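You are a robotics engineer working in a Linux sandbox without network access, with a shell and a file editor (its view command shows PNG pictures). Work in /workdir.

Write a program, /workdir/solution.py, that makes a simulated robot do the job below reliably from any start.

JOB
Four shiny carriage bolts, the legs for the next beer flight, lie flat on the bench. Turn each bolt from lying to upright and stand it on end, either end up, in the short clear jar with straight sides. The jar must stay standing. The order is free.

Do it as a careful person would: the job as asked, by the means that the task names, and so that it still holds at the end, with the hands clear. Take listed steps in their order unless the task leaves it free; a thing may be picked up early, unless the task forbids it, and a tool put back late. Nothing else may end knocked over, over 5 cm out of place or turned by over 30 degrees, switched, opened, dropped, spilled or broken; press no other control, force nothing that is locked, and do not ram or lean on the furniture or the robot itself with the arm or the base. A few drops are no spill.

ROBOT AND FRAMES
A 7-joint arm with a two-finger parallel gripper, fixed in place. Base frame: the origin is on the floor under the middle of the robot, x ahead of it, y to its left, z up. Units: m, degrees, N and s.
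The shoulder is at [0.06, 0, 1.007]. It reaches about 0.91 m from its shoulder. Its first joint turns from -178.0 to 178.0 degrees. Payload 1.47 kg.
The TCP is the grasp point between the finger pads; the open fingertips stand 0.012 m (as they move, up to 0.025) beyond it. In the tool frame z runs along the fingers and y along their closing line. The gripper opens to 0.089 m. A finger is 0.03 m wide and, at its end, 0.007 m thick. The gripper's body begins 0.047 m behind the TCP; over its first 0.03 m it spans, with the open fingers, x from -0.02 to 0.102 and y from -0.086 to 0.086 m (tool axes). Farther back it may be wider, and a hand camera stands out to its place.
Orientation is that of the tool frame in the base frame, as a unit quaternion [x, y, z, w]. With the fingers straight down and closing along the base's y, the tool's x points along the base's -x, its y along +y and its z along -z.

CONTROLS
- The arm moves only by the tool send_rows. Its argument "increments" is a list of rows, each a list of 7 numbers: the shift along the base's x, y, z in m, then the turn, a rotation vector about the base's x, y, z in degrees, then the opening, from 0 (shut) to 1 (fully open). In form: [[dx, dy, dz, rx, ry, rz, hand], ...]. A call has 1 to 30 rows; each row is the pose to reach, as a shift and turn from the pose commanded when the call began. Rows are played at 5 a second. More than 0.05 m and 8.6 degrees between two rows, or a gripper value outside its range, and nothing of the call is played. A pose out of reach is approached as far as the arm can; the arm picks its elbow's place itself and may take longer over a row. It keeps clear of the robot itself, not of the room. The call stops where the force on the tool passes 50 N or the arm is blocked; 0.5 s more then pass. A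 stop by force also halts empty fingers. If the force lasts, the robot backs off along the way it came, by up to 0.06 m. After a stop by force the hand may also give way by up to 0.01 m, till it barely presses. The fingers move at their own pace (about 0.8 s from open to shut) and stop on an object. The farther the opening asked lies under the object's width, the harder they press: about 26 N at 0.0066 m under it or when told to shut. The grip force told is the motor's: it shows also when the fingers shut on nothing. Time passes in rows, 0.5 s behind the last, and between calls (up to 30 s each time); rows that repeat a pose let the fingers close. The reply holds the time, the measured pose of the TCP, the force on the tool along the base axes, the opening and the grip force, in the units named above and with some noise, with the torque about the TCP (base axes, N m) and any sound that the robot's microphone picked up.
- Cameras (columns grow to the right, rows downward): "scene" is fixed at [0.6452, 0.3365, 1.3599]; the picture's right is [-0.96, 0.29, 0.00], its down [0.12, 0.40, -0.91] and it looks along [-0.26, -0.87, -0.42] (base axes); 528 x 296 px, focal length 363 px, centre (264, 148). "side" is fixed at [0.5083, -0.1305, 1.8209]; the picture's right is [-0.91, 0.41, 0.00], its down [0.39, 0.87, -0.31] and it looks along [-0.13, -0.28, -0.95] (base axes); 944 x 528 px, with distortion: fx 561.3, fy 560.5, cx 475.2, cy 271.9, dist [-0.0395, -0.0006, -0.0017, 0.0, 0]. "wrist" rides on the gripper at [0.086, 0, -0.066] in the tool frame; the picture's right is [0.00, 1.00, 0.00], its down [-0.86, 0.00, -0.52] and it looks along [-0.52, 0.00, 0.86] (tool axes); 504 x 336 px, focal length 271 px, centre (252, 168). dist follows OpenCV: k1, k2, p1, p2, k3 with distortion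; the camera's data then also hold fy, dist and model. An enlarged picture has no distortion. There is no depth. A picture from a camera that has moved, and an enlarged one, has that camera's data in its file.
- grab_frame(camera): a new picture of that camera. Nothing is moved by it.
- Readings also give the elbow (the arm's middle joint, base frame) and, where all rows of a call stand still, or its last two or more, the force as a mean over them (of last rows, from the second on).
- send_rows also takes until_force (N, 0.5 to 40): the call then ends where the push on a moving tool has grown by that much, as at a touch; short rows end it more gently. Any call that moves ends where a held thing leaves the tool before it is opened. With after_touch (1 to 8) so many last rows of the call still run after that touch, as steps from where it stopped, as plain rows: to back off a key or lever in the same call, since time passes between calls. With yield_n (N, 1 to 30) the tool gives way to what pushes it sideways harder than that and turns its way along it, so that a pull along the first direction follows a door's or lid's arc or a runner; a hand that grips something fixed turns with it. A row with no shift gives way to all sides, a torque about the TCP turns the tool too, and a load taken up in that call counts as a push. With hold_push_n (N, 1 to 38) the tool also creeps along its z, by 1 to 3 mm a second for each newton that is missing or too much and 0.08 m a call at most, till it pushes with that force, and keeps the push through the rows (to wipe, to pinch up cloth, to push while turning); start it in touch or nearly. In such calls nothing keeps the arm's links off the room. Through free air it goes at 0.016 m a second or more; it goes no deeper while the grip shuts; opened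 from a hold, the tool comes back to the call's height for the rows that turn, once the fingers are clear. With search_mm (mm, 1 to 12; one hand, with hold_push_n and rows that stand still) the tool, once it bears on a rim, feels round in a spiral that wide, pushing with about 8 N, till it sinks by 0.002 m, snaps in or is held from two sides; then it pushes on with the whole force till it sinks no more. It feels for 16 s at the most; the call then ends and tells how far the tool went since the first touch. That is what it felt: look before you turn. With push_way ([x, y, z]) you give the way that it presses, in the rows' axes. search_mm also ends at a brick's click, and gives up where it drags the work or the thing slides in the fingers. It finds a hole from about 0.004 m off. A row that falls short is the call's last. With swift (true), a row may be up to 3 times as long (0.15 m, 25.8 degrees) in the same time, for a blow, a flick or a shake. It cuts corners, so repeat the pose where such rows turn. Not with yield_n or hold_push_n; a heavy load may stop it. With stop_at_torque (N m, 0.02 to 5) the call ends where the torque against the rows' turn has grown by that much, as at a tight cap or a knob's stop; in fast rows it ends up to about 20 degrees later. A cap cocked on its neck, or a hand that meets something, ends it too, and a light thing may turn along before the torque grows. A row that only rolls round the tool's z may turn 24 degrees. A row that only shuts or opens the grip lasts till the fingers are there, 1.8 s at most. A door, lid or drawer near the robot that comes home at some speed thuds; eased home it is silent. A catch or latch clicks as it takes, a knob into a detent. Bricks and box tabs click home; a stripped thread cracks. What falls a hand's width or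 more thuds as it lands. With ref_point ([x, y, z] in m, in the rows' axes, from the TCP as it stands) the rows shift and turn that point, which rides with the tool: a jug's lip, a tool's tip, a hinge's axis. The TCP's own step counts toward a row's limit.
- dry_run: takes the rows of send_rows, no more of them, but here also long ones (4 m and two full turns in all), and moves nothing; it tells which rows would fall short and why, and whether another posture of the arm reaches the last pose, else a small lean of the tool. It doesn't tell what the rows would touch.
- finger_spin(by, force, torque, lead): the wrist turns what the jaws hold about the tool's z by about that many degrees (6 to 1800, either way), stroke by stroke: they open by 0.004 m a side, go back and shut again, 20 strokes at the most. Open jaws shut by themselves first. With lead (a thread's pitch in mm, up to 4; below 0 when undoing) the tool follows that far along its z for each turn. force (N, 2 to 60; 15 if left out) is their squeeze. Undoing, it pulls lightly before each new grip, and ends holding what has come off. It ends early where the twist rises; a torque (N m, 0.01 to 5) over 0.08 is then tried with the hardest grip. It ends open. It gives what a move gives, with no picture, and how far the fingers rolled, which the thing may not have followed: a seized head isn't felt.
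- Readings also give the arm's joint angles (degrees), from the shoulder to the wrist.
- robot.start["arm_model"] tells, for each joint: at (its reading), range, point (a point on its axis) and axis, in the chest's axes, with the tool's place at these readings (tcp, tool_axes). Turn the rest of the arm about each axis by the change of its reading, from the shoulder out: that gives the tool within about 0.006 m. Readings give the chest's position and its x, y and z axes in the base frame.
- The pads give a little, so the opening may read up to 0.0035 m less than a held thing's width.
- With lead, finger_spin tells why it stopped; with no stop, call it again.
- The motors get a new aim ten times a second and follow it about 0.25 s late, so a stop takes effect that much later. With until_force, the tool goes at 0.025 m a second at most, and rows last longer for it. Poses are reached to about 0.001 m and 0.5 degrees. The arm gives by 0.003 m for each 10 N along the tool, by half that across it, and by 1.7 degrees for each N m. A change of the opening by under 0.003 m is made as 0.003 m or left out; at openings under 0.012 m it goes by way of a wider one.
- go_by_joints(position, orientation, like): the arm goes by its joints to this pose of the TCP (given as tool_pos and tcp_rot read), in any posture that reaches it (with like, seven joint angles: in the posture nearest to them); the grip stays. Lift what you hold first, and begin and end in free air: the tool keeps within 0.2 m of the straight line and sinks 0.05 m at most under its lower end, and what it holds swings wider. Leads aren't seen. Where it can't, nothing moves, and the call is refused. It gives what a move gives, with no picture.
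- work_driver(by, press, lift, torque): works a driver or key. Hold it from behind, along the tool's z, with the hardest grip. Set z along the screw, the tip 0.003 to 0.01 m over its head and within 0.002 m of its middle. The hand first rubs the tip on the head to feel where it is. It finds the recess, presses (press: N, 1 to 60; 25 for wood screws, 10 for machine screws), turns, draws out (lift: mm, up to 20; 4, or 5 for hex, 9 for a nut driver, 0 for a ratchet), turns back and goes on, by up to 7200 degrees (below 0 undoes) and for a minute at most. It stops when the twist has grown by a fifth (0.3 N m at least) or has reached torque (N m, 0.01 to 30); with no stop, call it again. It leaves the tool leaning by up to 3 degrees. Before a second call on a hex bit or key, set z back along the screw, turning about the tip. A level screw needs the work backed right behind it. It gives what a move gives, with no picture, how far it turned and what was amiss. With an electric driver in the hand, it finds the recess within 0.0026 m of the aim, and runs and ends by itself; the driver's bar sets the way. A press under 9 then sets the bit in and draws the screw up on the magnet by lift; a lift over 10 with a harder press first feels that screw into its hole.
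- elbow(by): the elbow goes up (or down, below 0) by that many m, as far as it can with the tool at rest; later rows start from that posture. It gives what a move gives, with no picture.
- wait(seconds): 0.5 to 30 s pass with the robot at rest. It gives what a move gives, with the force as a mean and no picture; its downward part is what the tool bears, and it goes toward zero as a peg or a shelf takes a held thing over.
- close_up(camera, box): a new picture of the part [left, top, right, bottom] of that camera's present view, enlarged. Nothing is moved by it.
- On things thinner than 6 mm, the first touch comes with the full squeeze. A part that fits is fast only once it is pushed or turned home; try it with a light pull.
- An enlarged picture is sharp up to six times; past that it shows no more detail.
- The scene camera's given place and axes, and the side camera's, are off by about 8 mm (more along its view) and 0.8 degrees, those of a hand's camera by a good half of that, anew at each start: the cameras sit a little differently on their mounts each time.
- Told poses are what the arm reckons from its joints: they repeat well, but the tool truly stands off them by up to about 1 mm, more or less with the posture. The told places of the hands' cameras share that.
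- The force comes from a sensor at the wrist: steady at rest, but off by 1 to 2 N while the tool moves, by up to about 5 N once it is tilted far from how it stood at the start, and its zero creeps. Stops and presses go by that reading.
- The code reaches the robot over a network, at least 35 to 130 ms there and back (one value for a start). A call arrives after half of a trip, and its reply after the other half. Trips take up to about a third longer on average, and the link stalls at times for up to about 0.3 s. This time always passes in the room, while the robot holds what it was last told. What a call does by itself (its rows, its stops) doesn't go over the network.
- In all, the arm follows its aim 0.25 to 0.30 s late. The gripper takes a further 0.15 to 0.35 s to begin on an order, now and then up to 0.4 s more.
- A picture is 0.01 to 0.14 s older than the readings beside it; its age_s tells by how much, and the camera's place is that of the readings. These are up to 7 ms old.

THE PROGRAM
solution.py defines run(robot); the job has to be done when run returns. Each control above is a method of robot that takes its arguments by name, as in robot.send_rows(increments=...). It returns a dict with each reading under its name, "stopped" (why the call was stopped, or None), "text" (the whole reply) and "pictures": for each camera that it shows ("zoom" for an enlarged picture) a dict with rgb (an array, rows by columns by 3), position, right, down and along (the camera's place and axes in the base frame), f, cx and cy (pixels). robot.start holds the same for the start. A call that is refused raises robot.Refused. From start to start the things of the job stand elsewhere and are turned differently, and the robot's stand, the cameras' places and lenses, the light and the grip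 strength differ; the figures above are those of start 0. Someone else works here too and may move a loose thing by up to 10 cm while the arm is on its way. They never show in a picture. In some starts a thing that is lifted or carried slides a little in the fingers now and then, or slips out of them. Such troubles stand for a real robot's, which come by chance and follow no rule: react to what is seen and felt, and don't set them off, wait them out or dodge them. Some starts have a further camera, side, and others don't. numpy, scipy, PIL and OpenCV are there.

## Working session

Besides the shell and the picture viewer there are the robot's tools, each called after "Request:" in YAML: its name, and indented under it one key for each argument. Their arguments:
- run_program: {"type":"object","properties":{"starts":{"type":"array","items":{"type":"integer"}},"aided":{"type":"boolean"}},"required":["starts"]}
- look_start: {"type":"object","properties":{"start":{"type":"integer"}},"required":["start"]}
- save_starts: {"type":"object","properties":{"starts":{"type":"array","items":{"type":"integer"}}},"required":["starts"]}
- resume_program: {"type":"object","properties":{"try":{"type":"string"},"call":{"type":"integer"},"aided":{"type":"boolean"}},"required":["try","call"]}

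Start 0 reads:
t: 0.0
tool_pos: [0.1202, -0.4157, 1.1626]
tcp_rot: [0.0, 1.0, 0.0, 0.0]
contact_force: [0.0, 0.0, 0.0]
torque: [0.0, 0.0, 0.0]
finger_gap: 0.0888
grip_force: 0.0
joint angles: [-81.8, -8.5, 0.0, 93.8, 0.0, 94.6, 98.2]
elbow: [0.0611, -0.0088, 1.3048]
chest position: [0.0, -0.0001, 1.0069]
chest axes: [[1.0, 0.0002, 0.0], [-0.0002, 1.0, 0.0], [0.0, 0.0, 1.0]]
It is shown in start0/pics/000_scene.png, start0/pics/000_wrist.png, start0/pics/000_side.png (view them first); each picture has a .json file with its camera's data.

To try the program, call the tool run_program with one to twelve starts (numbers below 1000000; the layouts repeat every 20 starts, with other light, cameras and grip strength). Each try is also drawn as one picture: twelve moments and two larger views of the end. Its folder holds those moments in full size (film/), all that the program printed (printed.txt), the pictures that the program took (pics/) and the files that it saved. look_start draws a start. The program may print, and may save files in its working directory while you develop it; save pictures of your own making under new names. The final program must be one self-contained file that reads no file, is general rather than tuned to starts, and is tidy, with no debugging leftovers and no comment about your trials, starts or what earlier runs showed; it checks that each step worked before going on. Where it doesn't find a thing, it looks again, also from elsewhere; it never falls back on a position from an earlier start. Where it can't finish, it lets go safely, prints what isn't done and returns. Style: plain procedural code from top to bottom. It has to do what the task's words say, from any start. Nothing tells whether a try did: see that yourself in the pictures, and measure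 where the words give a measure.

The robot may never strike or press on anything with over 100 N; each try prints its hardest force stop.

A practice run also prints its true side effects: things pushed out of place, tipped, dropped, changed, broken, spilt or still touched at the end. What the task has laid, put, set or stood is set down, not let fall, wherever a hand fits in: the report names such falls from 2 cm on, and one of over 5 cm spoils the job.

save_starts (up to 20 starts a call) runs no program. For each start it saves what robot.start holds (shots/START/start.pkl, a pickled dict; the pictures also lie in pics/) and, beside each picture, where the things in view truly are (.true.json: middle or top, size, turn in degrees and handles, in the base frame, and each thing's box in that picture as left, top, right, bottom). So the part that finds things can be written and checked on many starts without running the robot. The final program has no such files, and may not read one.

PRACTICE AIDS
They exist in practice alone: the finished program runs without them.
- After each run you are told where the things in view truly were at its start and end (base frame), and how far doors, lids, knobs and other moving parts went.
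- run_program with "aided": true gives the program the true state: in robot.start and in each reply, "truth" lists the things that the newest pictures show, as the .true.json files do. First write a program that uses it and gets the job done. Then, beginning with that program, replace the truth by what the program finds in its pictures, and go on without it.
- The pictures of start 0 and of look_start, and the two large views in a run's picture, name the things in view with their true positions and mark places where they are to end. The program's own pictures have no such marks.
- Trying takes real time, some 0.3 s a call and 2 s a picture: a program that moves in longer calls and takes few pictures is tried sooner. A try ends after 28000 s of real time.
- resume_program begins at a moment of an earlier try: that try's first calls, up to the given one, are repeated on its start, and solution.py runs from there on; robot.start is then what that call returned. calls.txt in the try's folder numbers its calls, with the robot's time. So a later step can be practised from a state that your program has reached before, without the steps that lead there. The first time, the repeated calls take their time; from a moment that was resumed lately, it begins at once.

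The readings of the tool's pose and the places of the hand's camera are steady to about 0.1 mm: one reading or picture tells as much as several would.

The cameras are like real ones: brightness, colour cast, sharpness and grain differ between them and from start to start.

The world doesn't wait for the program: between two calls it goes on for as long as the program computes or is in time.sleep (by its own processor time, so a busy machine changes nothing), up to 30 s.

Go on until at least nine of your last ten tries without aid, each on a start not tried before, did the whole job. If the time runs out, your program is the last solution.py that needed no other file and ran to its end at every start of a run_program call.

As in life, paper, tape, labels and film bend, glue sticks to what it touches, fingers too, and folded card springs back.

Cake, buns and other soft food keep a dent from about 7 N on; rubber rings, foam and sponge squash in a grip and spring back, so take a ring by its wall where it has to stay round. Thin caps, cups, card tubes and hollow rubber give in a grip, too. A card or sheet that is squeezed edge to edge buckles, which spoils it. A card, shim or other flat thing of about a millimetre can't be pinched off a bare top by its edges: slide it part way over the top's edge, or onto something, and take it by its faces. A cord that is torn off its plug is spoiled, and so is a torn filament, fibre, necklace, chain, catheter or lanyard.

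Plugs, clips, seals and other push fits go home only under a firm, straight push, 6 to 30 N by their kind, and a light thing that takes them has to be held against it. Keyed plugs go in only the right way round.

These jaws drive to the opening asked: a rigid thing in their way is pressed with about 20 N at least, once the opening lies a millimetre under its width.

```bash
cd /workdir; ls -laR . | head -50; cat start0/pics/*.json; nproc; python3 -c "import cv2, scipy, numpy; print(cv2.__version__, scipy.__version__, numpy.__version__)"; pip list 2>/dev/null
```

```text
.:
total 16
drwxr-xr-x  4 agent agent 4096 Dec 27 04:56 .
drwxr-xr-x 22 root  root  4096 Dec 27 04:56 ..
drwxr-xr-x  2 agent agent 4096 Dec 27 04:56 pics
drwxr-xr-x  3 agent agent 4096 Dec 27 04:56 start0

./pics:
total 8
drwxr-xr-x 2 agent agent 4096 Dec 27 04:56 .
drwxr-xr-x 4 agent agent 4096 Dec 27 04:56 ..

./start0:
total 12
drwxr-xr-x 3 agent agent 4096 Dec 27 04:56 .
drwxr-xr-x 4 agent agent 4096 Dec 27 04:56 ..
drwxr-xr-x 2 agent agent 4096 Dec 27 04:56 pics

./start0/pics:
total 1036
drwxr-xr-x 2 agent agent   4096 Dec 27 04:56 .
drwxr-xr-x 3 agent agent   4096 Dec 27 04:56 ..
-rw-r--r-- 1 agent agent    197 Jan  1  1970 000_scene.json
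-rw-r--r-- 1 agent agent 223446 Jan  1  1970 000_scene.png
-rw-r--r-- 1 agent agent    275 Jan  1  1970 000_side.json
-rw-r--r-- 1 agent agent 595972 Jan  1  1970 000_side.png
-rw-r--r-- 1 agent agent    198 Jan  1  1970 000_wrist.json
-rw-r--r-- 1 agent agent 216143 Jan  1  1970 000_wrist.png
{"position": [0.6452, 0.3365, 1.3599], "right": [-0.9582, 0.286, 0.0], "down": [0.1194, 0.4003, -0.9086], "along": [-0.2598, -0.8706, -0.4177], "f": 362.8, "cx": 264.0, "cy": 148.0, "age_s": 0.106}{"position": [0.5083, -0.1305, 1.8209], "right": [-0.9125, 0.4091, 0.0], "down": [0.389, 0.8677, -0.3096], "along": [-0.1267, -0.2825, -0.9509], "f": 561.3, "cx": 475.2, "cy": 271.9, "fy": 560.5, "dist": [-0.0395, -0.0006, -0.0017, 0.0, 0], "model": "radial", "age_s": 0.115}{"position": [0.0339, -0.4159, 1.2287], "right": [-0.0003, 1.0, -0.0011], "down": [0.8564, 0.0008, 0.5164], "along": [0.5164, -0.0008, -0.8564], "f": 270.9, "cx": 252.0, "cy": 168.0, "age_s": 0.038}2
4.12.0 1.16.1 2.3.5
```

View /workdir/start0/pics/000_scene.png

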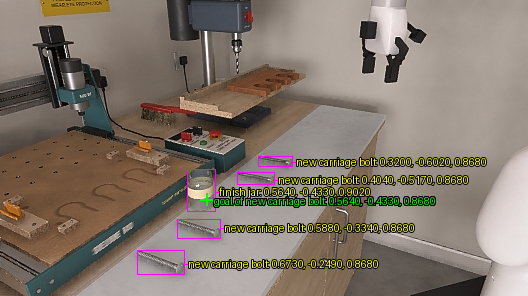

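View /workdir/start0/pics/000_wrist.png

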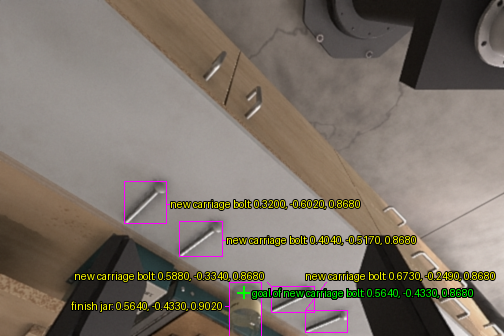

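View /workdir/start0/pics/000_side.png

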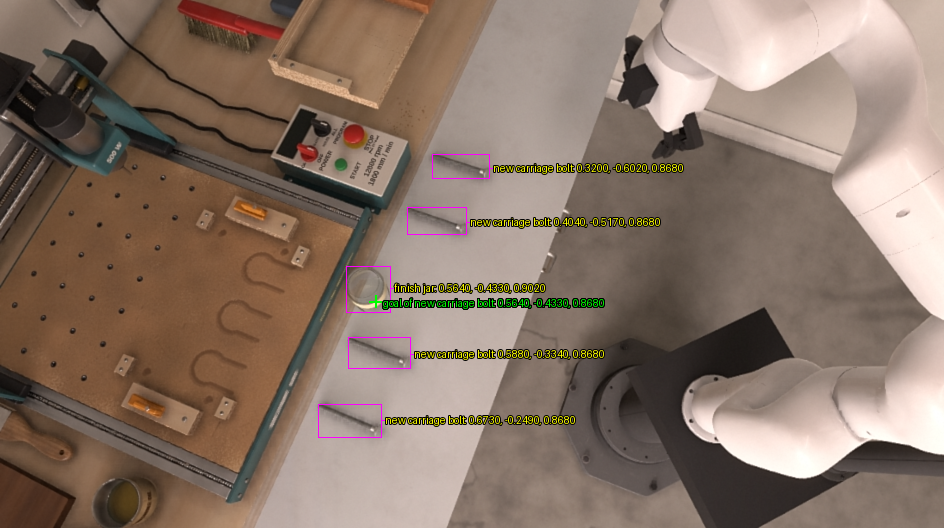

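Request:
save_starts:
  starts: [0,1,2,3,4,5,6,7,8,9,10,11,12,13,14,15,16,17,18,19]

```text
shots/0: start.pkl, pics/000_scene.true.json, pics/000_wrist.true.json, pics/000_side.true.json
shots/1: start.pkl, pics/000_scene.true.json, pics/000_wrist.true.json, pics/000_side.true.json
shots/2: start.pkl, pics/000_scene.true.json, pics/000_wrist.true.json, pics/000_side.true.json
shots/3: start.pkl, pics/000_scene.true.json, pics/000_wrist.true.json, pics/000_side.true.json
shots/4: start.pkl, pics/000_scene.true.json, pics/000_wrist.true.json, pics/000_side.true.json
shots/5: start.pkl, pics/000_scene.true.json, pics/000_wrist.true.json, pics/000_side.true.json
shots/6: start.pkl, pics/000_scene.true.json, pics/000_wrist.true.json, pics/000_side.true.json
shots/7: start.pkl, pics/000_scene.true.json, pics/000_wrist.true.json, pics/000_side.true.json
shots/8: start.pkl, pics/000_scene.true.json, pics/000_wrist.true.json, pics/000_side.true.json
shots/9: start.pkl, pics/000_scene.true.json, pics/000_wrist.true.json, pics/000_side.true.json
shots/10: start.pkl, pics/000_scene.true.json, pics/000_wrist.true.json, pics/000_side.true.json
shots/11: start.pkl, pics/000_scene.true.json, pics/000_wrist.true.json, pics/000_side.true.json
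shots/12: start.pkl, pics/000_scene.true.json, pics/000_wrist.true.json, pics/000_side.true.json
shots/13: start.pkl, pics/000_scene.true.json, pics/000_wrist.true.json, pics/000_side.true.json
shots/14: start.pkl, pics/000_scene.true.json, pics/000_wrist.true.json, pics/000_side.true.json
shots/15: start.pkl, pics/000_scene.true.json, pics/000_wrist.true.json, pics/000_side.true.json
shots/16: start.pkl, pics/000_scene.true.json, pics/000_wrist.true.json, pics/000_side.true.json
shots/17: start.pkl, pics/000_scene.true.json, pics/000_wrist.true.json, pics/000_side.true.json
shots/18: start.pkl, pics/000_scene.true.json, pics/000_wrist.true.json, pics/000_side.true.json
shots/19: start.pkl, pics/000_scene.true.json, pics/000_wrist.true.json, pics/000_side.true.json
```

```bash
cd /workdir; ls shots/0 shots/0/pics; cat shots/0/pics/000_side.true.json; echo; python3 -c "
import pickle,pprint
s=pickle.load(open('shots/0/start.pkl','rb'))
for k,v in s.items():
    if k=='pictures':
        for c,p in v.items(): print(c,{a:(b if a!='rgb' else b.shape) for a,b in p.items()})
    else: print(k); pprint.pprint(v)
"
```

```text
shots/0:
pics
start.pkl

shots/0/pics:
000_scene.json
000_scene.png
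000_scene.true.json
000_side.json
000_side.png
000_side.true.json
000_wrist.json
000_wrist.png
000_wrist.true.json
{"time_s": 0.0, "things": [{"name": "new carriage bolt", "centre": [0.673, -0.249, 0.868], "size": [0.022, 0.021, 0.113], "yaw": -135.0, "tilt": 87, "foot_top_z": [0.854, 0.882], "box": [318, 404, 381, 437]}, {"name": "finish jar", "centre": [0.564, -0.433, 0.902], "size": [0.064, 0.064, 0.084], "yaw": -24.0, "tilt": 0, "foot_top_z": [0.86, 0.944], "box": [346, 266, 390, 312]}, {"name": "new carriage bolt", "centre": [0.588, -0.334, 0.868], "size": [0.022, 0.021, 0.113], "yaw": -135.0, "tilt": 87, "foot_top_z": [0.854, 0.882], "box": [348, 337, 410, 368]}, {"name": "new carriage bolt", "centre": [0.404, -0.517, 0.868], "size": [0.022, 0.021, 0.113], "yaw": -135.0, "tilt": 87, "foot_top_z": [0.854, 0.882], "box": [407, 207, 466, 234]}, {"name": "new carriage bolt", "centre": [0.32, -0.602, 0.868], "size": [0.022, 0.021, 0.113], "yaw": -135.0, "tilt": 87, "foot_top_z": [0.854, 0.882], "box": [432, 154, 489, 178]}]}
stopped
None
text
('t: 0.0\n'
 'tool_pos: [0.1202, -0.4157, 1.1626]\n'
 'tcp_rot: [0.0, 1.0, 0.0, 0.0]\n'
 'contact_force: [0.0, 0.0, 0.0]\n'
 'torque: [0.0, 0.0, 0.0]\n'
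 'finger_gap: 0.0888\n'
 'grip_force: 0.0\n'
 'joint angles: [-81.8, -8.5, 0.0, 93.8, 0.0, 94.6, 98.2]\n'
 'elbow: [0.0611, -0.0088, 1.3048]\n'
 'chest position: [0.0, -0.0001, 1.0069]\n'
 'chest axes: [[1.0, 0.0002, 0.0], [-0.0002, 1.0, 0.0], [0.0, 0.0, 1.0]]')
t
0.0
tool_pos
[0.1202, -0.4157, 1.1626]
tcp_rot
[0.0, 1.0, 0.0, 0.0]
contact_force
[0.0, 0.0, 0.0]
torque
[0.0, 0.0, 0.0]
finger_gap
0.0888
grip_force
0.0
joint angles
[-81.8, -8.5, 0.0, 93.8, 0.0, 94.6, 98.2]
elbow
[0.0611, -0.0088, 1.3048]
chest position
[0.0, -0.0001, 1.0069]
chest axes
[[1.0, 0.0002, 0.0], [-0.0002, 1.0, 0.0], [0.0, 0.0, 1.0]]
scene {'position': array([0.6452, 0.3365, 1.3599]), 'right': array([-0.9582,  0.286 ,  0.    ]), 'down': array([ 0.1194,  0.4003, -0.9086]), 'along': array([-0.2598, -0.8706, -0.4177]), 'f': 362.8, 'cx': 264.0, 'cy': 148.0, 'age_s': 0.106, 'rgb': (296, 528, 3)}
wrist {'position': array([ 0.0339, -0.4159,  1.2287]), 'right': array([-3.0e-04,  1.0e+00, -1.1e-03]), 'down': array([8.564e-01, 8.000e-04, 5.164e-01]), 'along': array([ 5.164e-01, -8.000e-04, -8.564e-01]), 'f': 270.9, 'cx': 252.0, 'cy': 168.0, 'age_s': 0.038, 'rgb': (336, 504, 3)}
side {'position': array([ 0.5083, -0.1305,  1.8209]), 'right': array([-0.9125,  0.4091,  0.    ]), 'down': array([ 0.389 ,  0.8677, -0.3096]), 'along': array([-0.1267, -0.2825, -0.9509]), 'f': 561.3, 'cx': 475.2, 'cy': 271.9, 'fy': 560.5, 'dist': array([-0.0395, -0.0006, -0.0017,  0.    ,  0.    ]), 'model': 'radial', 'age_s': 0.115, 'rgb': (528, 944, 3)}
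arm_model
{'at': [-81.76, -8.46, -0.01, 93.84, -0.01, 94.61, 98.23],
 'axis': [[0.0, 0.0, 1.0],
          [0.9897, 0.1433, 0.0],
          [-0.0211, 0.1456, 0.9891],
          [0.9897, 0.1431, 0.0],
          [0.1427, -0.9865, 0.0805],
          [0.9897, 0.1431, -0.0001],
          [-0.0001, -0.0001, -1.0]],
 'point': [[0.06, 0.0, 0.0],
           [0.06, 0.0, 0.0],
           [0.0538, 0.0427, 0.2898],
           [0.0613, -0.0087, 0.2975],
           [0.1092, -0.3404, 0.4024],
           [0.1092, -0.3404, 0.4024],
           [0.1201, -0.4157, 0.3054]],
 'range': [[-175.0, 175.0],
           [-116.0, 118.0],
           [-175.0, 175.0],
           [-3.0, 181.0],
           [-175.0, 175.0],
           [-95.0, 178.0],
           [-175.0, 175.0]],
 'slides': [False, False, False, False, False, False, False],
 'tcp': [0.1201, -0.4157, 0.1556],
 'tool_axes': [[-1.0, 0.0001, 0.0001],
               [0.0001, 1.0, -0.0001],
               [-0.0001, -0.0001, -1.0]]}
```

```bash
cd /workdir; python3 -c "
import pickle,json,glob,numpy as np
for i in range(20):
    s=pickle.load(open(f'shots/{i}/start.pkl','rb'))
    print('---',i,s['tool_pos'],s['tcp_rot'],s['joint angles'],s['chest position'],s['finger_gap'])
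    for c,p in s['pictures'].items(): print('   ',c,p['position'],p['along'],p['f'],p['rgb'].shape,p.get('dist'))
    seen={}
    for f in glob.glob(f'shots/{i}/pics/*.true.json'):
        for t in json.load(open(f))['things']:
            seen.setdefault((t['name'],tuple(t['centre'])),[t,[]])[1].append(f.split('_')[-1].split('.')[0])
    for k,(t,c) in sorted(seen.items()): print('      ',t['name'],t['centre'],t['size'],t['yaw'],t['tilt'],t['foot_top_z'],c)
"
```

```text
--- 0 [0.1202, -0.4157, 1.1626] [0.0, 1.0, 0.0, 0.0] [-81.8, -8.5, 0.0, 93.8, 0.0, 94.6, 98.2] [0.0, -0.0001, 1.0069] 0.0888
    scene [0.6452 0.3365 1.3599] [-0.2598 -0.8706 -0.4177] 362.8 (296, 528, 3) None
    wrist [ 0.0339 -0.4159  1.2287] [ 5.164e-01 -8.000e-04 -8.564e-01] 270.9 (336, 504, 3) None
    side [ 0.5083 -0.1305  1.8209] [-0.1267 -0.2825 -0.9509] 561.3 (528, 944, 3) [-0.0395 -0.0006 -0.0017  0.      0.    ]
       finish jar [0.564, -0.433, 0.902] [0.064, 0.064, 0.084] -24.0 0 [0.86, 0.944] ['wrist', 'side', 'scene']
       new carriage bolt [0.32, -0.602, 0.868] [0.022, 0.021, 0.113] -135.0 87 [0.854, 0.882] ['wrist', 'side', 'scene']
       new carriage bolt [0.404, -0.517, 0.868] [0.022, 0.021, 0.113] -135.0 87 [0.854, 0.882] ['wrist', 'side', 'scene']
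       new carriage bolt [0.588, -0.334, 0.868] [0.022, 0.021, 0.113] -135.0 87 [0.854, 0.882] ['wrist', 'side', 'scene']
       new carriage bolt [0.673, -0.249, 0.868] [0.022, 0.021, 0.113] -135.0 87 [0.854, 0.882] ['wrist', 'side', 'scene']
--- 1 [0.2467, -0.3151, 1.176] [0.0, 1.0, 0.0, 0.0] [-55.3, -17.8, -3.2, 100.4, -0.9, 97.4, 121.6] [0.0, -0.0001, 1.0068] 0.0889
    scene [1.0187 0.085  1.2552] [-0.864  -0.4071 -0.2963] 349.8 (296, 528, 3) None
    wrist [ 0.1597 -0.3154  1.2421] [ 5.187e-01  3.000e-04 -8.550e-01] 270.9 (336, 504, 3) None
    side [ 0.4396 -0.3673  1.8951] [-0.1731  0.0338 -0.9843] 552.1 (528, 944, 3) [-0.0395 -0.0006 -0.0017  0.      0.    ]
       finish jar [0.433, -0.177, 0.902] [0.064, 0.064, 0.084] 88.0 0 [0.86, 0.944] ['wrist', 'side', 'scene']
       new carriage bolt [0.249, -0.602, 0.868] [0.022, 0.021, 0.113] -135.0 87 [0.854, 0.882] ['wrist', 'side', 'scene']
       new carriage bolt [0.334, -0.517, 0.868] [0.022, 0.021, 0.113] -135.0 87 [0.854, 0.882] ['wrist', 'side', 'scene']
       new carriage bolt [0.518, -0.334, 0.868] [0.022, 0.021, 0.113] -135.0 87 [0.854, 0.882] ['wrist', 'side', 'scene']
       new carriage bolt [0.602, -0.249, 0.868] [0.022, 0.021, 0.113] -135.0 87 [0.854, 0.882] ['wrist', 'side', 'scene']
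--- 2 [0.444, 0.0136, 1.1623] [0.002, 1.0, -0.001, 0.002] [77.8, -32.4, -50.8, 99.3, -25.2, 101.3, -153.3] [0.0001, -0.0, 1.0071] 0.0888
    scene [-0.311  -0.7584  1.2423] [ 0.8128  0.5167 -0.2691] 378.1 (296, 528, 3) None
    wrist [0.3576 0.0138 1.228 ] [ 0.5207 -0.003  -0.8538] 270.9 (336, 504, 3) None
    side [ 0.3372 -0.5641  1.8297] [-0.0221  0.3542 -0.9349] 534.2 (528, 944, 3) [-0.0395 -0.0006 -0.0017  0.      0.    ]
       finish jar [0.443, -0.166, 0.902] [0.064, 0.064, 0.084] 106.0 0 [0.86, 0.944] ['wrist', 'side', 'scene']
       new carriage bolt [0.249, -0.532, 0.868] [0.022, 0.021, 0.113] -135.0 87 [0.854, 0.882] ['wrist', 'side', 'scene']
       new carriage bolt [0.334, -0.447, 0.868] [0.022, 0.021, 0.113] -135.0 87 [0.854, 0.882] ['wrist', 'side', 'scene']
       new carriage bolt [0.518, -0.263, 0.868] [0.022, 0.021, 0.113] -135.0 87 [0.854, 0.882] ['wrist', 'side', 'scene']
       new carriage bolt [0.602, -0.178, 0.868] [0.022, 0.021, 0.113] -135.0 87 [0.854, 0.882] ['wrist', 'side', 'scene']
--- 3 [-0.0307, -0.3906, 1.2281] [-0.001, 1.0, -0.001, -0.001] [-101.9, -6.9, -1.0, 80.6, -0.2, 106.1, 77.0] [0.0, -0.0001, 1.0071] 0.0887
    scene [0.9563 0.1206 1.2665] [-0.8224 -0.4714 -0.3186] 346.3 (296, 528, 3) None
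    wrist [-0.1174 -0.3908  1.2942] [ 0.5155 -0.0029 -0.8569] 270.9 (336, 504, 3) None
    side [ 0.242  -0.2266  1.8932] [ 0.0219 -0.1027 -0.9945] 615.8 (528, 944, 3) [-0.0395 -0.0006 -0.0017  0.      0.    ]
       finish jar [0.144, -0.449, 0.902] [0.064, 0.064, 0.084] -86.0 0 [0.86, 0.944] ['wrist', 'side', 'scene']
       new carriage bolt [0.214, -0.567, 0.868] [0.022, 0.021, 0.113] -135.0 87 [0.854, 0.882] ['wrist', 'side', 'scene']
       new carriage bolt [0.298, -0.482, 0.868] [0.022, 0.021, 0.113] -135.0 87 [0.854, 0.882] ['wrist', 'side', 'scene']
       new carriage bolt [0.482, -0.298, 0.868] [0.022, 0.021, 0.113] -135.0 87 [0.854, 0.882] ['wrist', 'side', 'scene']
       new carriage bolt [0.567, -0.213, 0.868] [0.022, 0.021, 0.113] -135.0 87 [0.854, 0.882] ['wrist', 'side', 'scene']
--- 4 [0.4219, -0.1517, 1.1605] [0.001, 1.0, 0.0, 0.0] [-43.5, -14.6, 16.9, 99.5, 4.2, 94.5, 153.3] [0.0001, 0.0, 1.0071] 0.0888
    scene [ 1.123  -0.0736  1.2421] [-0.9225 -0.2537 -0.291 ] 337.9 (296, 528, 3) None
    wrist [ 0.3352 -0.1513  1.2265] [ 5.163e-01 -3.000e-04 -8.564e-01] 270.9 (336, 504, 3) None
    side [ 0.4111 -0.3928  1.8583] [-0.0376  0.0724 -0.9967] 694.4 (528, 944, 3) [-0.0395 -0.0006 -0.0017  0.      0.    ]
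       finish jar [0.489, -0.431, 0.902] [0.064, 0.064, 0.084] -135.0 0 [0.86, 0.944] ['wrist', 'side', 'scene']
       new carriage bolt [0.284, -0.567, 0.868] [0.022, 0.021, 0.113] -135.0 87 [0.854, 0.882] ['wrist', 'side', 'scene']
       new carriage bolt [0.369, -0.482, 0.868] [0.022, 0.021, 0.113] -135.0 87 [0.854, 0.882] ['wrist', 'side', 'scene']
       new carriage bolt [0.553, -0.298, 0.868] [0.022, 0.021, 0.113] -135.0 87 [0.854, 0.882] ['wrist', 'side', 'scene']
       new carriage bolt [0.638, -0.213, 0.868] [0.022, 0.021, 0.113] -135.0 87 [0.854, 0.882] ['wrist', 'side', 'scene']
--- 5 [0.3911, -0.0197, 1.2018] [0.0, 1.0, 0.0, 0.0] [-86.3, -43.3, 42.8, 97.0, 30.7, 114.3, 141.3] [0.0002, -0.0001, 1.0071] 0.0887
    scene [ 1.1051 -0.1939  1.2915] [-0.9303 -0.0726 -0.3595] 331.5 (296, 528, 3) None
    wrist [ 0.3042 -0.0199  1.2677] [ 5.160e-01  4.000e-04 -8.566e-01] 270.9 (336, 504, 3) None
    side [ 0.2897 -0.4618  1.8662] [ 0.0412  0.1673 -0.985 ] 660.2 (528, 944, 3) [-0.0395 -0.0006 -0.0017  0.      0.    ]
       finish jar [0.299, -0.313, 0.902] [0.064, 0.064, 0.084] 62.0 0 [0.86, 0.944] ['wrist', 'side', 'scene']
       new carriage bolt [0.249, -0.532, 0.868] [0.022, 0.021, 0.113] -135.0 87 [0.854, 0.882] ['wrist', 'side', 'scene']
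       new carriage bolt [0.334, -0.447, 0.868] [0.022, 0.021, 0.113] -135.0 87 [0.854, 0.882] ['wrist', 'side', 'scene']
       new carriage bolt [0.518, -0.263, 0.868] [0.022, 0.021, 0.113] -135.0 87 [0.854, 0.882] ['wrist', 'side', 'scene']
       new carriage bolt [0.602, -0.178, 0.868] [0.022, 0.021, 0.113] -135.0 87 [0.854, 0.882] ['wrist', 'side', 'scene']
--- 6 [0.3581, -0.0518, 1.1605] [0.0, 1.0, 0.0, 0.0] [-82.7, -48.3, 37.5, 110.6, 28.6, 108.7, 134.2] [0.0, 0.0001, 1.0069] 0.0888
    scene [0.7197 0.4595 1.2828] [-0.3359 -0.8889 -0.3115] 380.3 (296, 528, 3) None
    wrist [ 0.2716 -0.0521  1.2269] [ 5.168e-01  4.000e-04 -8.561e-01] 270.9 (336, 504, 3) None
    side [ 0.393  -0.1882  1.8844] [-0.0398 -0.09   -0.9952] 596.5 (528, 944, 3) [-0.0395 -0.0006 -0.0017  0.      0.    ]
       finish jar [0.438, -0.215, 0.902] [0.064, 0.064, 0.084] 167.0 0 [0.86, 0.944] ['wrist', 'side', 'scene']
       new carriage bolt [0.284, -0.496, 0.868] [0.022, 0.021, 0.113] -135.0 87 [0.854, 0.882] ['wrist', 'side', 'scene']
       new carriage bolt [0.369, -0.411, 0.868] [0.022, 0.021, 0.113] -135.0 87 [0.854, 0.882] ['wrist', 'side', 'scene']
       new carriage bolt [0.553, -0.228, 0.868] [0.022, 0.021, 0.113] -135.0 87 [0.854, 0.882] ['wrist', 'side', 'scene']
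       new carriage bolt [0.638, -0.143, 0.868] [0.022, 0.021, 0.113] -135.0 87 [0.854, 0.882] ['wrist', 'side', 'scene']
--- 7 [0.0738, -0.3623, 1.2461] [0.0, 1.0, 0.0, 0.0] [-88.2, -12.1, 0.3, 82.4, 0.1, 109.7, 92.1] [0.0, 0.0001, 1.007] 0.0888
    scene [0.9399 0.2111 1.3004] [-0.7591 -0.5424 -0.3598] 351.7 (296, 528, 3) None
    wrist [-0.0131 -0.3624  1.3122] [ 5.172e-01 -6.000e-04 -8.559e-01] 270.9 (336, 504, 3) None
    side [ 0.4281 -0.0434  1.8508] [-0.1119 -0.2992 -0.9476] 596.9 (528, 944, 3) [-0.0395 -0.0006 -0.0017  0.      0.    ]
       finish jar [0.422, -0.2, 0.902] [0.064, 0.064, 0.084] 54.0 0 [0.86, 0.944] ['wrist', 'side', 'scene']
       new carriage bolt [0.249, -0.532, 0.868] [0.022, 0.021, 0.113] -135.0 87 [0.854, 0.882] ['wrist', 'side', 'scene']
       new carriage bolt [0.334, -0.447, 0.868] [0.022, 0.021, 0.113] -135.0 87 [0.854, 0.882] ['wrist', 'side', 'scene']
       new carriage bolt [0.518, -0.263, 0.868] [0.022, 0.021, 0.113] -135.0 87 [0.854, 0.882] ['wrist', 'side', 'scene']
       new carriage bolt [0.602, -0.178, 0.868] [0.022, 0.021, 0.113] -135.0 87 [0.854, 0.882] ['wrist', 'side', 'scene']
--- 8 [0.0921, -0.4082, 1.2148] [0.0, 1.0, 0.0, 0.0] [-84.4, -6.4, -1.0, 82.4, -0.1, 103.9, 94.6] [0.0002, 0.0001, 1.007] 0.0889
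    scene [-0.3762 -0.6733  1.3619] [ 0.82    0.385  -0.4236] 406.6 (296, 528, 3) None
    wrist [ 0.0055 -0.4085  1.2808] [ 5.176e-01  3.000e-04 -8.556e-01] 270.9 (336, 504, 3) None
    side [ 0.324  -0.2319  1.8969] [ 0.028  -0.1295 -0.9912] 635.9 (528, 944, 3) [-0.0395 -0.0006 -0.0017  0.      0.    ]
       finish jar [0.305, -0.361, 0.902] [0.064, 0.064, 0.084] -66.0 0 [0.86, 0.944] ['wrist', 'side', 'scene']
       new carriage bolt [0.249, -0.602, 0.868] [0.022, 0.021, 0.113] -135.0 87 [0.854, 0.882] ['wrist', 'side', 'scene']
       new carriage bolt [0.334, -0.518, 0.868] [0.022, 0.021, 0.113] -135.0 87 [0.854, 0.882] ['wrist', 'side', 'scene']
       new carriage bolt [0.518, -0.334, 0.868] [0.022, 0.021, 0.113] -135.0 87 [0.854, 0.882] ['wrist', 'side', 'scene']
       new carriage bolt [0.602, -0.249, 0.868] [0.022, 0.021, 0.113] -135.0 87 [0.854, 0.882] ['wrist', 'side', 'scene']
--- 9 [0.3257, -0.2176, 1.2625] [0.0, 1.0, 0.0, 0.0] [-31.4, -13.6, -6.0, 80.5, -1.5, 113.1, 142.2] [-0.0, -0.0001, 1.007] 0.0889
    scene [0.8037 0.4141 1.3179] [-0.4927 -0.7913 -0.362 ] 385.3 (296, 528, 3) None
    wrist [ 0.2393 -0.2175  1.3288] [ 5.168e-01 -6.000e-04 -8.561e-01] 270.9 (336, 504, 3) None
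    side [ 0.5981 -0.3508  1.8654] [-0.2396  0.0627 -0.9688] 615.0 (528, 944, 3) [-0.0395 -0.0006 -0.0017  0.      0.    ]
       finish jar [0.489, -0.138, 0.902] [0.064, 0.064, 0.084] 60.0 0 [0.86, 0.944] ['wrist', 'side', 'scene']
       new carriage bolt [0.32, -0.532, 0.868] [0.022, 0.021, 0.113] -135.0 87 [0.854, 0.882] ['wrist', 'side', 'scene']
       new carriage bolt [0.404, -0.447, 0.868] [0.022, 0.021, 0.113] -135.0 87 [0.854, 0.882] ['wrist', 'side', 'scene']
       new carriage bolt [0.588, -0.263, 0.868] [0.022, 0.021, 0.113] -135.0 87 [0.854, 0.882] ['wrist', 'side', 'scene']
       new carriage bolt [0.673, -0.178, 0.868] [0.022, 0.021, 0.113] -135.0 87 [0.854, 0.882] ['wrist', 'side', 'scene']
--- 10 [0.1875, -0.3607, 1.1724] [0.0, 1.0, 0.0, 0.0] [-69.9, -15.0, -0.5, 98.6, -0.1, 96.4, 109.6] [0.0001, 0.0002, 1.0071] 0.0888
    scene [0.966  0.1769 1.33  ] [-0.7255 -0.5638 -0.3946] 350.7 (296, 528, 3) None
    wrist [ 0.1015 -0.3606  1.2386] [ 0.518  -0.0017 -0.8554] 270.9 (336, 504, 3) None
    side [ 0.5029 -0.4262  1.8605] [-0.1963  0.1769 -0.9645] 694.4 (528, 944, 3) [-0.0395 -0.0006 -0.0017  0.      0.    ]
       finish jar [0.421, -0.307, 0.902] [0.064, 0.064, 0.084] -123.0 0 [0.86, 0.944] ['wrist', 'side', 'scene']
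       new carriage bolt [0.284, -0.567, 0.868] [0.022, 0.021, 0.113] -135.0 87 [0.854, 0.882] ['wrist', 'side', 'scene']
       new carriage bolt [0.369, -0.482, 0.868] [0.022, 0.021, 0.113] -135.0 87 [0.854, 0.882] ['wrist', 'side', 'scene']
       new carriage bolt [0.553, -0.298, 0.868] [0.022, 0.021, 0.113] -135.0 87 [0.854, 0.882] ['wrist', 'side', 'scene']
       new carriage bolt [0.638, -0.213, 0.868] [0.022, 0.021, 0.113] -135.0 87 [0.854, 0.882] ['wrist', 'side', 'scene']
--- 11 [0.3629, -0.1479, 1.2236] [0.0, 1.0, 0.0, -0.001] [-36.0, -19.3, 7.1, 92.9, 2.4, 106.3, 151.4] [0.0001, -0.0001, 1.0071] 0.0889
    scene [-0.3391 -0.7108  1.2922] [ 0.8058  0.498  -0.3205] 391.5 (296, 528, 3) None
    wrist [ 0.2768 -0.1475  1.29  ] [ 5.161e-01  1.000e-04 -8.566e-01] 270.9 (336, 504, 3) None
    side [ 0.3182 -0.2064  1.9075] [ 0.0259 -0.1301 -0.9912] 642.7 (528, 944, 3) [-0.0395 -0.0006 -0.0017  0.      0.    ]
       finish jar [0.209, -0.413, 0.902] [0.064, 0.064, 0.084] 98.0 0 [0.86, 0.944] ['wrist', 'side', 'scene']
       new carriage bolt [0.284, -0.567, 0.868] [0.022, 0.021, 0.113] -135.0 87 [0.854, 0.882] ['wrist', 'side', 'scene']
       new carriage bolt [0.369, -0.482, 0.868] [0.022, 0.021, 0.113] -135.0 87 [0.854, 0.882] ['wrist', 'side', 'scene']
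       new carriage bolt [0.553, -0.298, 0.868] [0.022, 0.021, 0.113] -135.0 87 [0.854, 0.882] ['wrist', 'side', 'scene']
       new carriage bolt [0.638, -0.213, 0.868] [0.022, 0.021, 0.113] -135.0 87 [0.854, 0.882] ['wrist', 'side', 'scene']
--- 12 [0.3908, -0.0276, 1.1967] [0.0, 1.0, 0.0, 0.0] [-86.4, -43.2, 42.7, 98.2, 30.3, 113.2, 140.5] [0.0002, 0.0001, 1.0069] 0.0889
    scene [ 1.1301 -0.0848  1.3235] [-0.8857 -0.2333 -0.4014] 332.0 (296, 528, 3) None
    wrist [ 0.304  -0.0283  1.2627] [ 5.176e-01  3.000e-04 -8.557e-01] 270.9 (336, 504, 3) None
    side [ 0.4528 -0.382   1.896 ] [-0.1305  0.0954 -0.9869] 637.6 (528, 944, 3) [-0.0395 -0.0006 -0.0017  0.      0.    ]
       finish jar [0.42, -0.28, 0.902] [0.064, 0.064, 0.084] -80.0 0 [0.86, 0.944] ['wrist', 'side', 'scene']
       new carriage bolt [0.32, -0.602, 0.868] [0.022, 0.021, 0.113] -135.0 87 [0.854, 0.882] ['wrist', 'side', 'scene']
       new carriage bolt [0.404, -0.517, 0.868] [0.022, 0.021, 0.113] -135.0 87 [0.854, 0.882] ['wrist', 'side', 'scene']
       new carriage bolt [0.588, -0.334, 0.868] [0.022, 0.021, 0.113] -135.0 87 [0.854, 0.882] ['wrist', 'side', 'scene']
       new carriage bolt [0.673, -0.249, 0.868] [0.022, 0.021, 0.113] -135.0 87 [0.854, 0.882] ['wrist', 'side', 'scene']
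--- 13 [0.4615, -0.1385, 1.1792] [0.0, 1.0, 0.0, 0.002] [-49.6, -7.5, 27.3, 89.0, 3.5, 97.5, 157.9] [0.0, -0.0, 1.0069] 0.0889
    scene [0.8616 0.4225 1.214 ] [-0.5427 -0.8007 -0.2537] 406.6 (296, 528, 3) None
    wrist [ 0.3747 -0.1391  1.245 ] [ 5.214e-01 -4.000e-04 -8.533e-01] 270.9 (336, 504, 3) None
    side [ 0.5923 -0.0528  1.8545] [-0.276  -0.2024 -0.9396] 580.2 (528, 944, 3) [-0.0395 -0.0006 -0.0017  0.      0.    ]
       finish jar [0.247, -0.358, 0.902] [0.064, 0.064, 0.084] -114.0 0 [0.86, 0.944] ['wrist', 'side', 'scene']
       new carriage bolt [0.32, -0.532, 0.868] [0.022, 0.021, 0.113] -135.0 87 [0.854, 0.882] ['wrist', 'side', 'scene']
       new carriage bolt [0.404, -0.447, 0.868] [0.022, 0.021, 0.113] -135.0 87 [0.854, 0.882] ['wrist', 'side', 'scene']
       new carriage bolt [0.588, -0.263, 0.868] [0.022, 0.021, 0.113] -135.0 87 [0.854, 0.882] ['wrist', 'side', 'scene']
       new carriage bolt [0.673, -0.178, 0.868] [0.022, 0.021, 0.113] -135.0 87 [0.854, 0.882] ['wrist', 'side', 'scene']
--- 14 [0.3759, -0.2703, 1.2091] [0.0, 1.0, 0.0, 0.0] [-31.0, -5.7, -8.6, 82.7, -0.9, 103.0, 140.2] [-0.0002, -0.0, 1.0069] 0.0887
    scene [-0.4489 -0.4653  1.1931] [ 0.9769  0.1302 -0.1696] 406.6 (296, 528, 3) None
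    wrist [ 0.2895 -0.2707  1.2753] [ 5.177e-01 -3.000e-04 -8.556e-01] 270.9 (336, 504, 3) None
    side [ 0.4751 -0.3314  1.8877] [-0.1278  0.0234 -0.9915] 626.1 (528, 944, 3) [-0.0395 -0.0006 -0.0017  0.      0.    ]
       finish jar [0.289, -0.384, 0.902] [0.064, 0.064, 0.084] -114.0 0 [0.86, 0.944] ['wrist', 'side', 'scene']
       new carriage bolt [0.284, -0.567, 0.868] [0.022, 0.021, 0.113] -135.0 87 [0.854, 0.882] ['wrist', 'side', 'scene']
       new carriage bolt [0.369, -0.482, 0.868] [0.022, 0.021, 0.113] -135.0 87 [0.854, 0.882] ['wrist', 'side', 'scene']
       new carriage bolt [0.553, -0.298, 0.868] [0.022, 0.021, 0.113] -135.0 87 [0.854, 0.882] ['wrist', 'side', 'scene']
       new carriage bolt [0.638, -0.213, 0.868] [0.022, 0.021, 0.113] -135.0 87 [0.854, 0.882] ['wrist', 'side', 'scene']
--- 15 [0.1578, -0.2787, 1.2648] [0.0, 1.0, 0.0, 0.0] [-71.1, -21.7, 0.2, 87.1, 0.1, 114.6, 109.2] [0.0001, -0.0001, 1.007] 0.0888
    scene [0.9947 0.2575 1.2553] [-0.776  -0.5582 -0.2938] 359.1 (296, 528, 3) None
    wrist [ 0.071  -0.2786  1.3312] [ 5.168e-01 -1.000e-04 -8.561e-01] 270.9 (336, 504, 3) None
    side [ 0.5024 -0.0119  1.8658] [-0.2323 -0.1942 -0.9531] 593.4 (528, 944, 3) [-0.0395 -0.0006 -0.0017  0.      0.    ]
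       finish jar [0.332, -0.206, 0.902] [0.064, 0.064, 0.084] -6.0 0 [0.86, 0.944] ['wrist', 'side', 'scene']
       new carriage bolt [0.284, -0.496, 0.868] [0.022, 0.021, 0.113] -135.0 87 [0.854, 0.882] ['wrist', 'side', 'scene']
       new carriage bolt [0.369, -0.411, 0.868] [0.022, 0.021, 0.113] -135.0 87 [0.854, 0.882] ['wrist', 'side', 'scene']
       new carriage bolt [0.553, -0.228, 0.868] [0.022, 0.021, 0.113] -135.0 87 [0.854, 0.882] ['wrist', 'side', 'scene']
       new carriage bolt [0.638, -0.143, 0.868] [0.022, 0.021, 0.113] -135.0 87 [0.854, 0.882] ['wrist', 'side', 'scene']
--- 16 [0.4262, -0.1812, 1.2179] [0.0, 1.0, 0.0, 0.0] [-38.2, -6.4, 10.5, 81.8, 1.2, 104.5, 152.5] [-0.0, 0.0, 1.0068] 0.0887
    scene [-0.2512 -0.8915  1.2886] [ 0.7241  0.6103 -0.3212] 369.6 (296, 528, 3) None
    wrist [ 0.3393 -0.1812  1.2838] [ 0.5178  0.0014 -0.8555] 270.9 (336, 504, 3) None
    side [ 0.4157 -0.6149  1.8558] [-0.0649  0.3295 -0.9419] 506.3 (528, 944, 3) [-0.0395 -0.0006 -0.0017  0.      0.    ]
       finish jar [0.479, -0.222, 0.902] [0.064, 0.064, 0.084] -119.0 0 [0.86, 0.944] ['wrist', 'side', 'scene']
       new carriage bolt [0.284, -0.638, 0.868] [0.022, 0.021, 0.113] -135.0 87 [0.854, 0.882] ['wrist', 'side', 'scene']
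       new carriage bolt [0.369, -0.553, 0.868] [0.022, 0.021, 0.113] -135.0 87 [0.854, 0.882] ['wrist', 'side', 'scene']
       new carriage bolt [0.553, -0.369, 0.868] [0.022, 0.021, 0.113] -135.0 87 [0.854, 0.882] ['wrist', 'side', 'scene']
       new carriage bolt [0.638, -0.284, 0.868] [0.022, 0.021, 0.113] -135.0 87 [0.854, 0.882] ['wrist', 'side', 'scene']
--- 17 [0.4398, -0.1465, 1.1821] [0.0, 1.0, 0.0, -0.001] [-47.6, -10.5, 22.6, 91.5, 4.0, 98.3, 155.2] [-0.0001, 0.0002, 1.0071] 0.0888
    scene [ 1.0945 -0.2196  1.3416] [-0.897  -0.1108 -0.4278] 342.9 (296, 528, 3) None
    wrist [ 0.3532 -0.1468  1.2484] [ 5.161e-01  8.000e-04 -8.566e-01] 270.9 (336, 504, 3) None
    side [ 0.1564 -0.4038  1.841 ] [ 0.2338  0.0635 -0.9702] 531.3 (528, 944, 3) [-0.0395 -0.0006 -0.0017  0.      0.    ]
       finish jar [0.476, -0.402, 0.902] [0.064, 0.064, 0.084] 160.0 0 [0.86, 0.944] ['wrist', 'side', 'scene']
       new carriage bolt [0.249, -0.602, 0.868] [0.022, 0.021, 0.113] -135.0 87 [0.854, 0.882] ['wrist', 'side', 'scene']
       new carriage bolt [0.334, -0.517, 0.868] [0.022, 0.021, 0.113] -135.0 87 [0.854, 0.882] ['wrist', 'side', 'scene']
       new carriage bolt [0.518, -0.334, 0.868] [0.022, 0.021, 0.113] -135.0 87 [0.854, 0.882] ['wrist', 'side', 'scene']
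       new carriage bolt [0.602, -0.249, 0.868] [0.022, 0.021, 0.113] -135.0 87 [0.854, 0.882] ['wrist', 'side', 'scene']
--- 18 [0.2325, -0.3022, 1.1761] [0.0, 1.0, 0.0, 0.0] [-59.6, -21.2, -0.5, 103.3, -0.2, 97.9, 119.9] [-0.0001, 0.0001, 1.007] 0.0888
    scene [ 1.0278 -0.109   1.3753] [-0.8642 -0.1915 -0.4653] 333.1 (296, 528, 3) None
    wrist [ 0.1461 -0.3025  1.2422] [ 5.177e-01 -2.000e-04 -8.556e-01] 270.9 (336, 504, 3) None
    side [ 0.3167 -0.4451  1.871 ] [-0.0145  0.1671 -0.9858] 597.8 (528, 944, 3) [-0.0395 -0.0006 -0.0017  0.      0.    ]
       finish jar [0.338, -0.342, 0.902] [0.064, 0.064, 0.084] -93.0 0 [0.86, 0.944] ['wrist', 'side', 'scene']
       new carriage bolt [0.214, -0.567, 0.868] [0.022, 0.021, 0.113] -135.0 87 [0.854, 0.882] ['wrist', 'side', 'scene']
       new carriage bolt [0.298, -0.482, 0.868] [0.022, 0.021, 0.113] -135.0 87 [0.854, 0.882] ['wrist', 'side', 'scene']
       new carriage bolt [0.482, -0.298, 0.868] [0.022, 0.021, 0.113] -135.0 87 [0.854, 0.882] ['wrist', 'side', 'scene']
       new carriage bolt [0.567, -0.213, 0.868] [0.022, 0.021, 0.113] -135.0 87 [0.854, 0.882] ['wrist', 'side', 'scene']Traceback (most recent call last):
  File "<string>", line 11, in <module>
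    for k,(t,c) in sorted(seen.items()): print('      ',t['name'],t['centre'],t['size'],t['yaw'],t['tilt'],t['foot_top_z'],c)
                                                                              ~^^^^^^^^
KeyError: 'size'
```

```bash
cd /workdir; mkdir -p view; python3 -c "
import pickle,cv2,numpy as np
for c,sz,n in (('scene',(528,296),3),('wrist',(504,336),3),('side',(708,396),2)):
    ims=[]
    for i in range(20):
        s=pickle.load(open(f'shots/{i}/start.pkl','rb'))
        im=cv2.resize(s['pictures'][c]['rgb'][:,:,::-1].copy(),sz,interpolation=cv2.INTER_AREA) if c in s['pictures'] else np.zeros((sz[1],sz[0],3),np.uint8)
        cv2.putText(im,str(i),(5,25),0,0.8,(0,255,255),2); ims.append(im)
    ims+= [ims[0]*0]*4
    for k,(a,b) in enumerate(((0,12),(12,24))):
        cv2.imwrite(f'view/{c}_{k}.jpg',np.vstack([np.hstack(ims[j:j+3]) for j in range(a,b,3)]))
"
```

```text
(no output)
```

```bash
cd /workdir; cat shots/19/pics/*.true.json; echo; cat shots/19/pics/000_scene.json
```

```text
{"time_s": 0.0, "things": [{"name": "new carriage bolt", "centre": [0.567, -0.213, 0.868], "size": [0.022, 0.021, 0.113], "yaw": -135.0, "tilt": 87, "foot_top_z": [0.854, 0.882], "box": [234, 236, 278, 258]}, {"name": "finish jar", "centre": [0.306, -0.38, 0.902], "size": [0.064, 0.064, 0.084], "yaw": -77.0, "tilt": 0, "foot_top_z": [0.86, 0.944], "box": [222, 160, 244, 192]}, {"name": "new carriage bolt", "centre": [0.482, -0.298, 0.868], "size": [0.022, 0.021, 0.113], "yaw": -135.0, "tilt": 87, "foot_top_z": [0.854, 0.882], "box": [216, 212, 257, 230]}, {"name": "new carriage bolt", "centre": [0.298, -0.482, 0.868], "size": [0.022, 0.021, 0.113], "yaw": -135.0, "tilt": 87, "foot_top_z": [0.854, 0.882], "box": [187, 171, 222, 185]}, {"name": "new carriage bolt", "centre":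 [0.214, -0.567, 0.868], "size": [0.022, 0.021, 0.113], "yaw": -135.0, "tilt": 87, "foot_top_z": [0.854, 0.882], "box": [176, 157, 209, 169]}]}{"time_s": 0.0, "things": [{"name": "new carriage bolt", "centre": [0.567, -0.213, 0.868], "size": [0.022, 0.021, 0.113], "yaw": -135.0, "tilt": 87, "foot_top_z": [0.854, 0.882], "box": [562, 190, 616, 213]}, {"name": "finish jar", "centre": [0.306, -0.38, 0.902], "size": [0.064, 0.064, 0.084], "yaw": -77.0, "tilt": 0, "foot_top_z": [0.86, 0.944], "box": [500, 315, 535, 351]}, {"name": "new carriage bolt", "centre": [0.482, -0.298, 0.868], "size": [0.022, 0.021, 0.113], "yaw": -135.0, "tilt": 87, "foot_top_z": [0.854, 0.882], "box": [547, 244, 601, 268]}, {"name": "new carriage bolt", "centre": [0.298, -0.482, 0.868], "size": [0.022, 0.021, 0.113], "yaw": -135.0, "tilt": 87, "foot_top_z": [0.854, 0.882], "box": [509, 369, 566, 394]}, {"name": "new carriage bolt", "centre": [0.214, -0.567, 0.868], "size": [0.022, 0.021, 0.113], "yaw": -135.0, "tilt": 87, "foot_top_z": [0.854, 0.882], "box": [491, 430, 549, 455]}]}{"time_s": 0.0, "things": [{"name": "new carriage bolt", "centre": [0.567, -0.213, 0.868], "size": [0.022, 0.021, 0.113], "yaw": -135.0, "tilt": 87, "foot_top_z": [0.854, 0.882], "box": [294, 292, 339, 318]}, {"name": "finish jar", "centre": [0.306, -0.38, 0.902], "size": [0.064, 0.064, 0.084], "yaw": -77.0, "tilt": 0, "foot_top_z": [0.86, 0.944], "box": [211, 198, 254, 263]}, {"name": "new carriage bolt", "centre": [0.482, -0.298, 0.868], "size": [0.022, 0.021, 0.113], "yaw": -135.0, "tilt": 87, "foot_top_z": [0.854, 0.882], "box": [257, 266, 302, 295]}, {"name": "new carriage bolt", "centre": [0.298, -0.482, 0.868], "size": [0.022, 0.021, 0.113], "yaw": -135.0, "tilt": 87, "foot_top_z": [0.854, 0.882], "box": [152, 189,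 198, 231]}, {"name": "new carriage bolt", "centre": [0.214, -0.567, 0.868], "size": [0.022, 0.021, 0.113], "yaw": -135.0, "tilt": 87, "foot_top_z": [0.854, 0.882], "box": [88, 142, 134, 192]}]}
{"position": [1.3182, 0.0554, 1.5031], "right": [-0.3159, 0.9488, 0.0], "down": [0.4024, 0.134, -0.9056], "along": [-0.8592, -0.2861, -0.4241], "f": 406.6, "cx": 264.0, "cy": 148.0, "age_s": 0.104}
```

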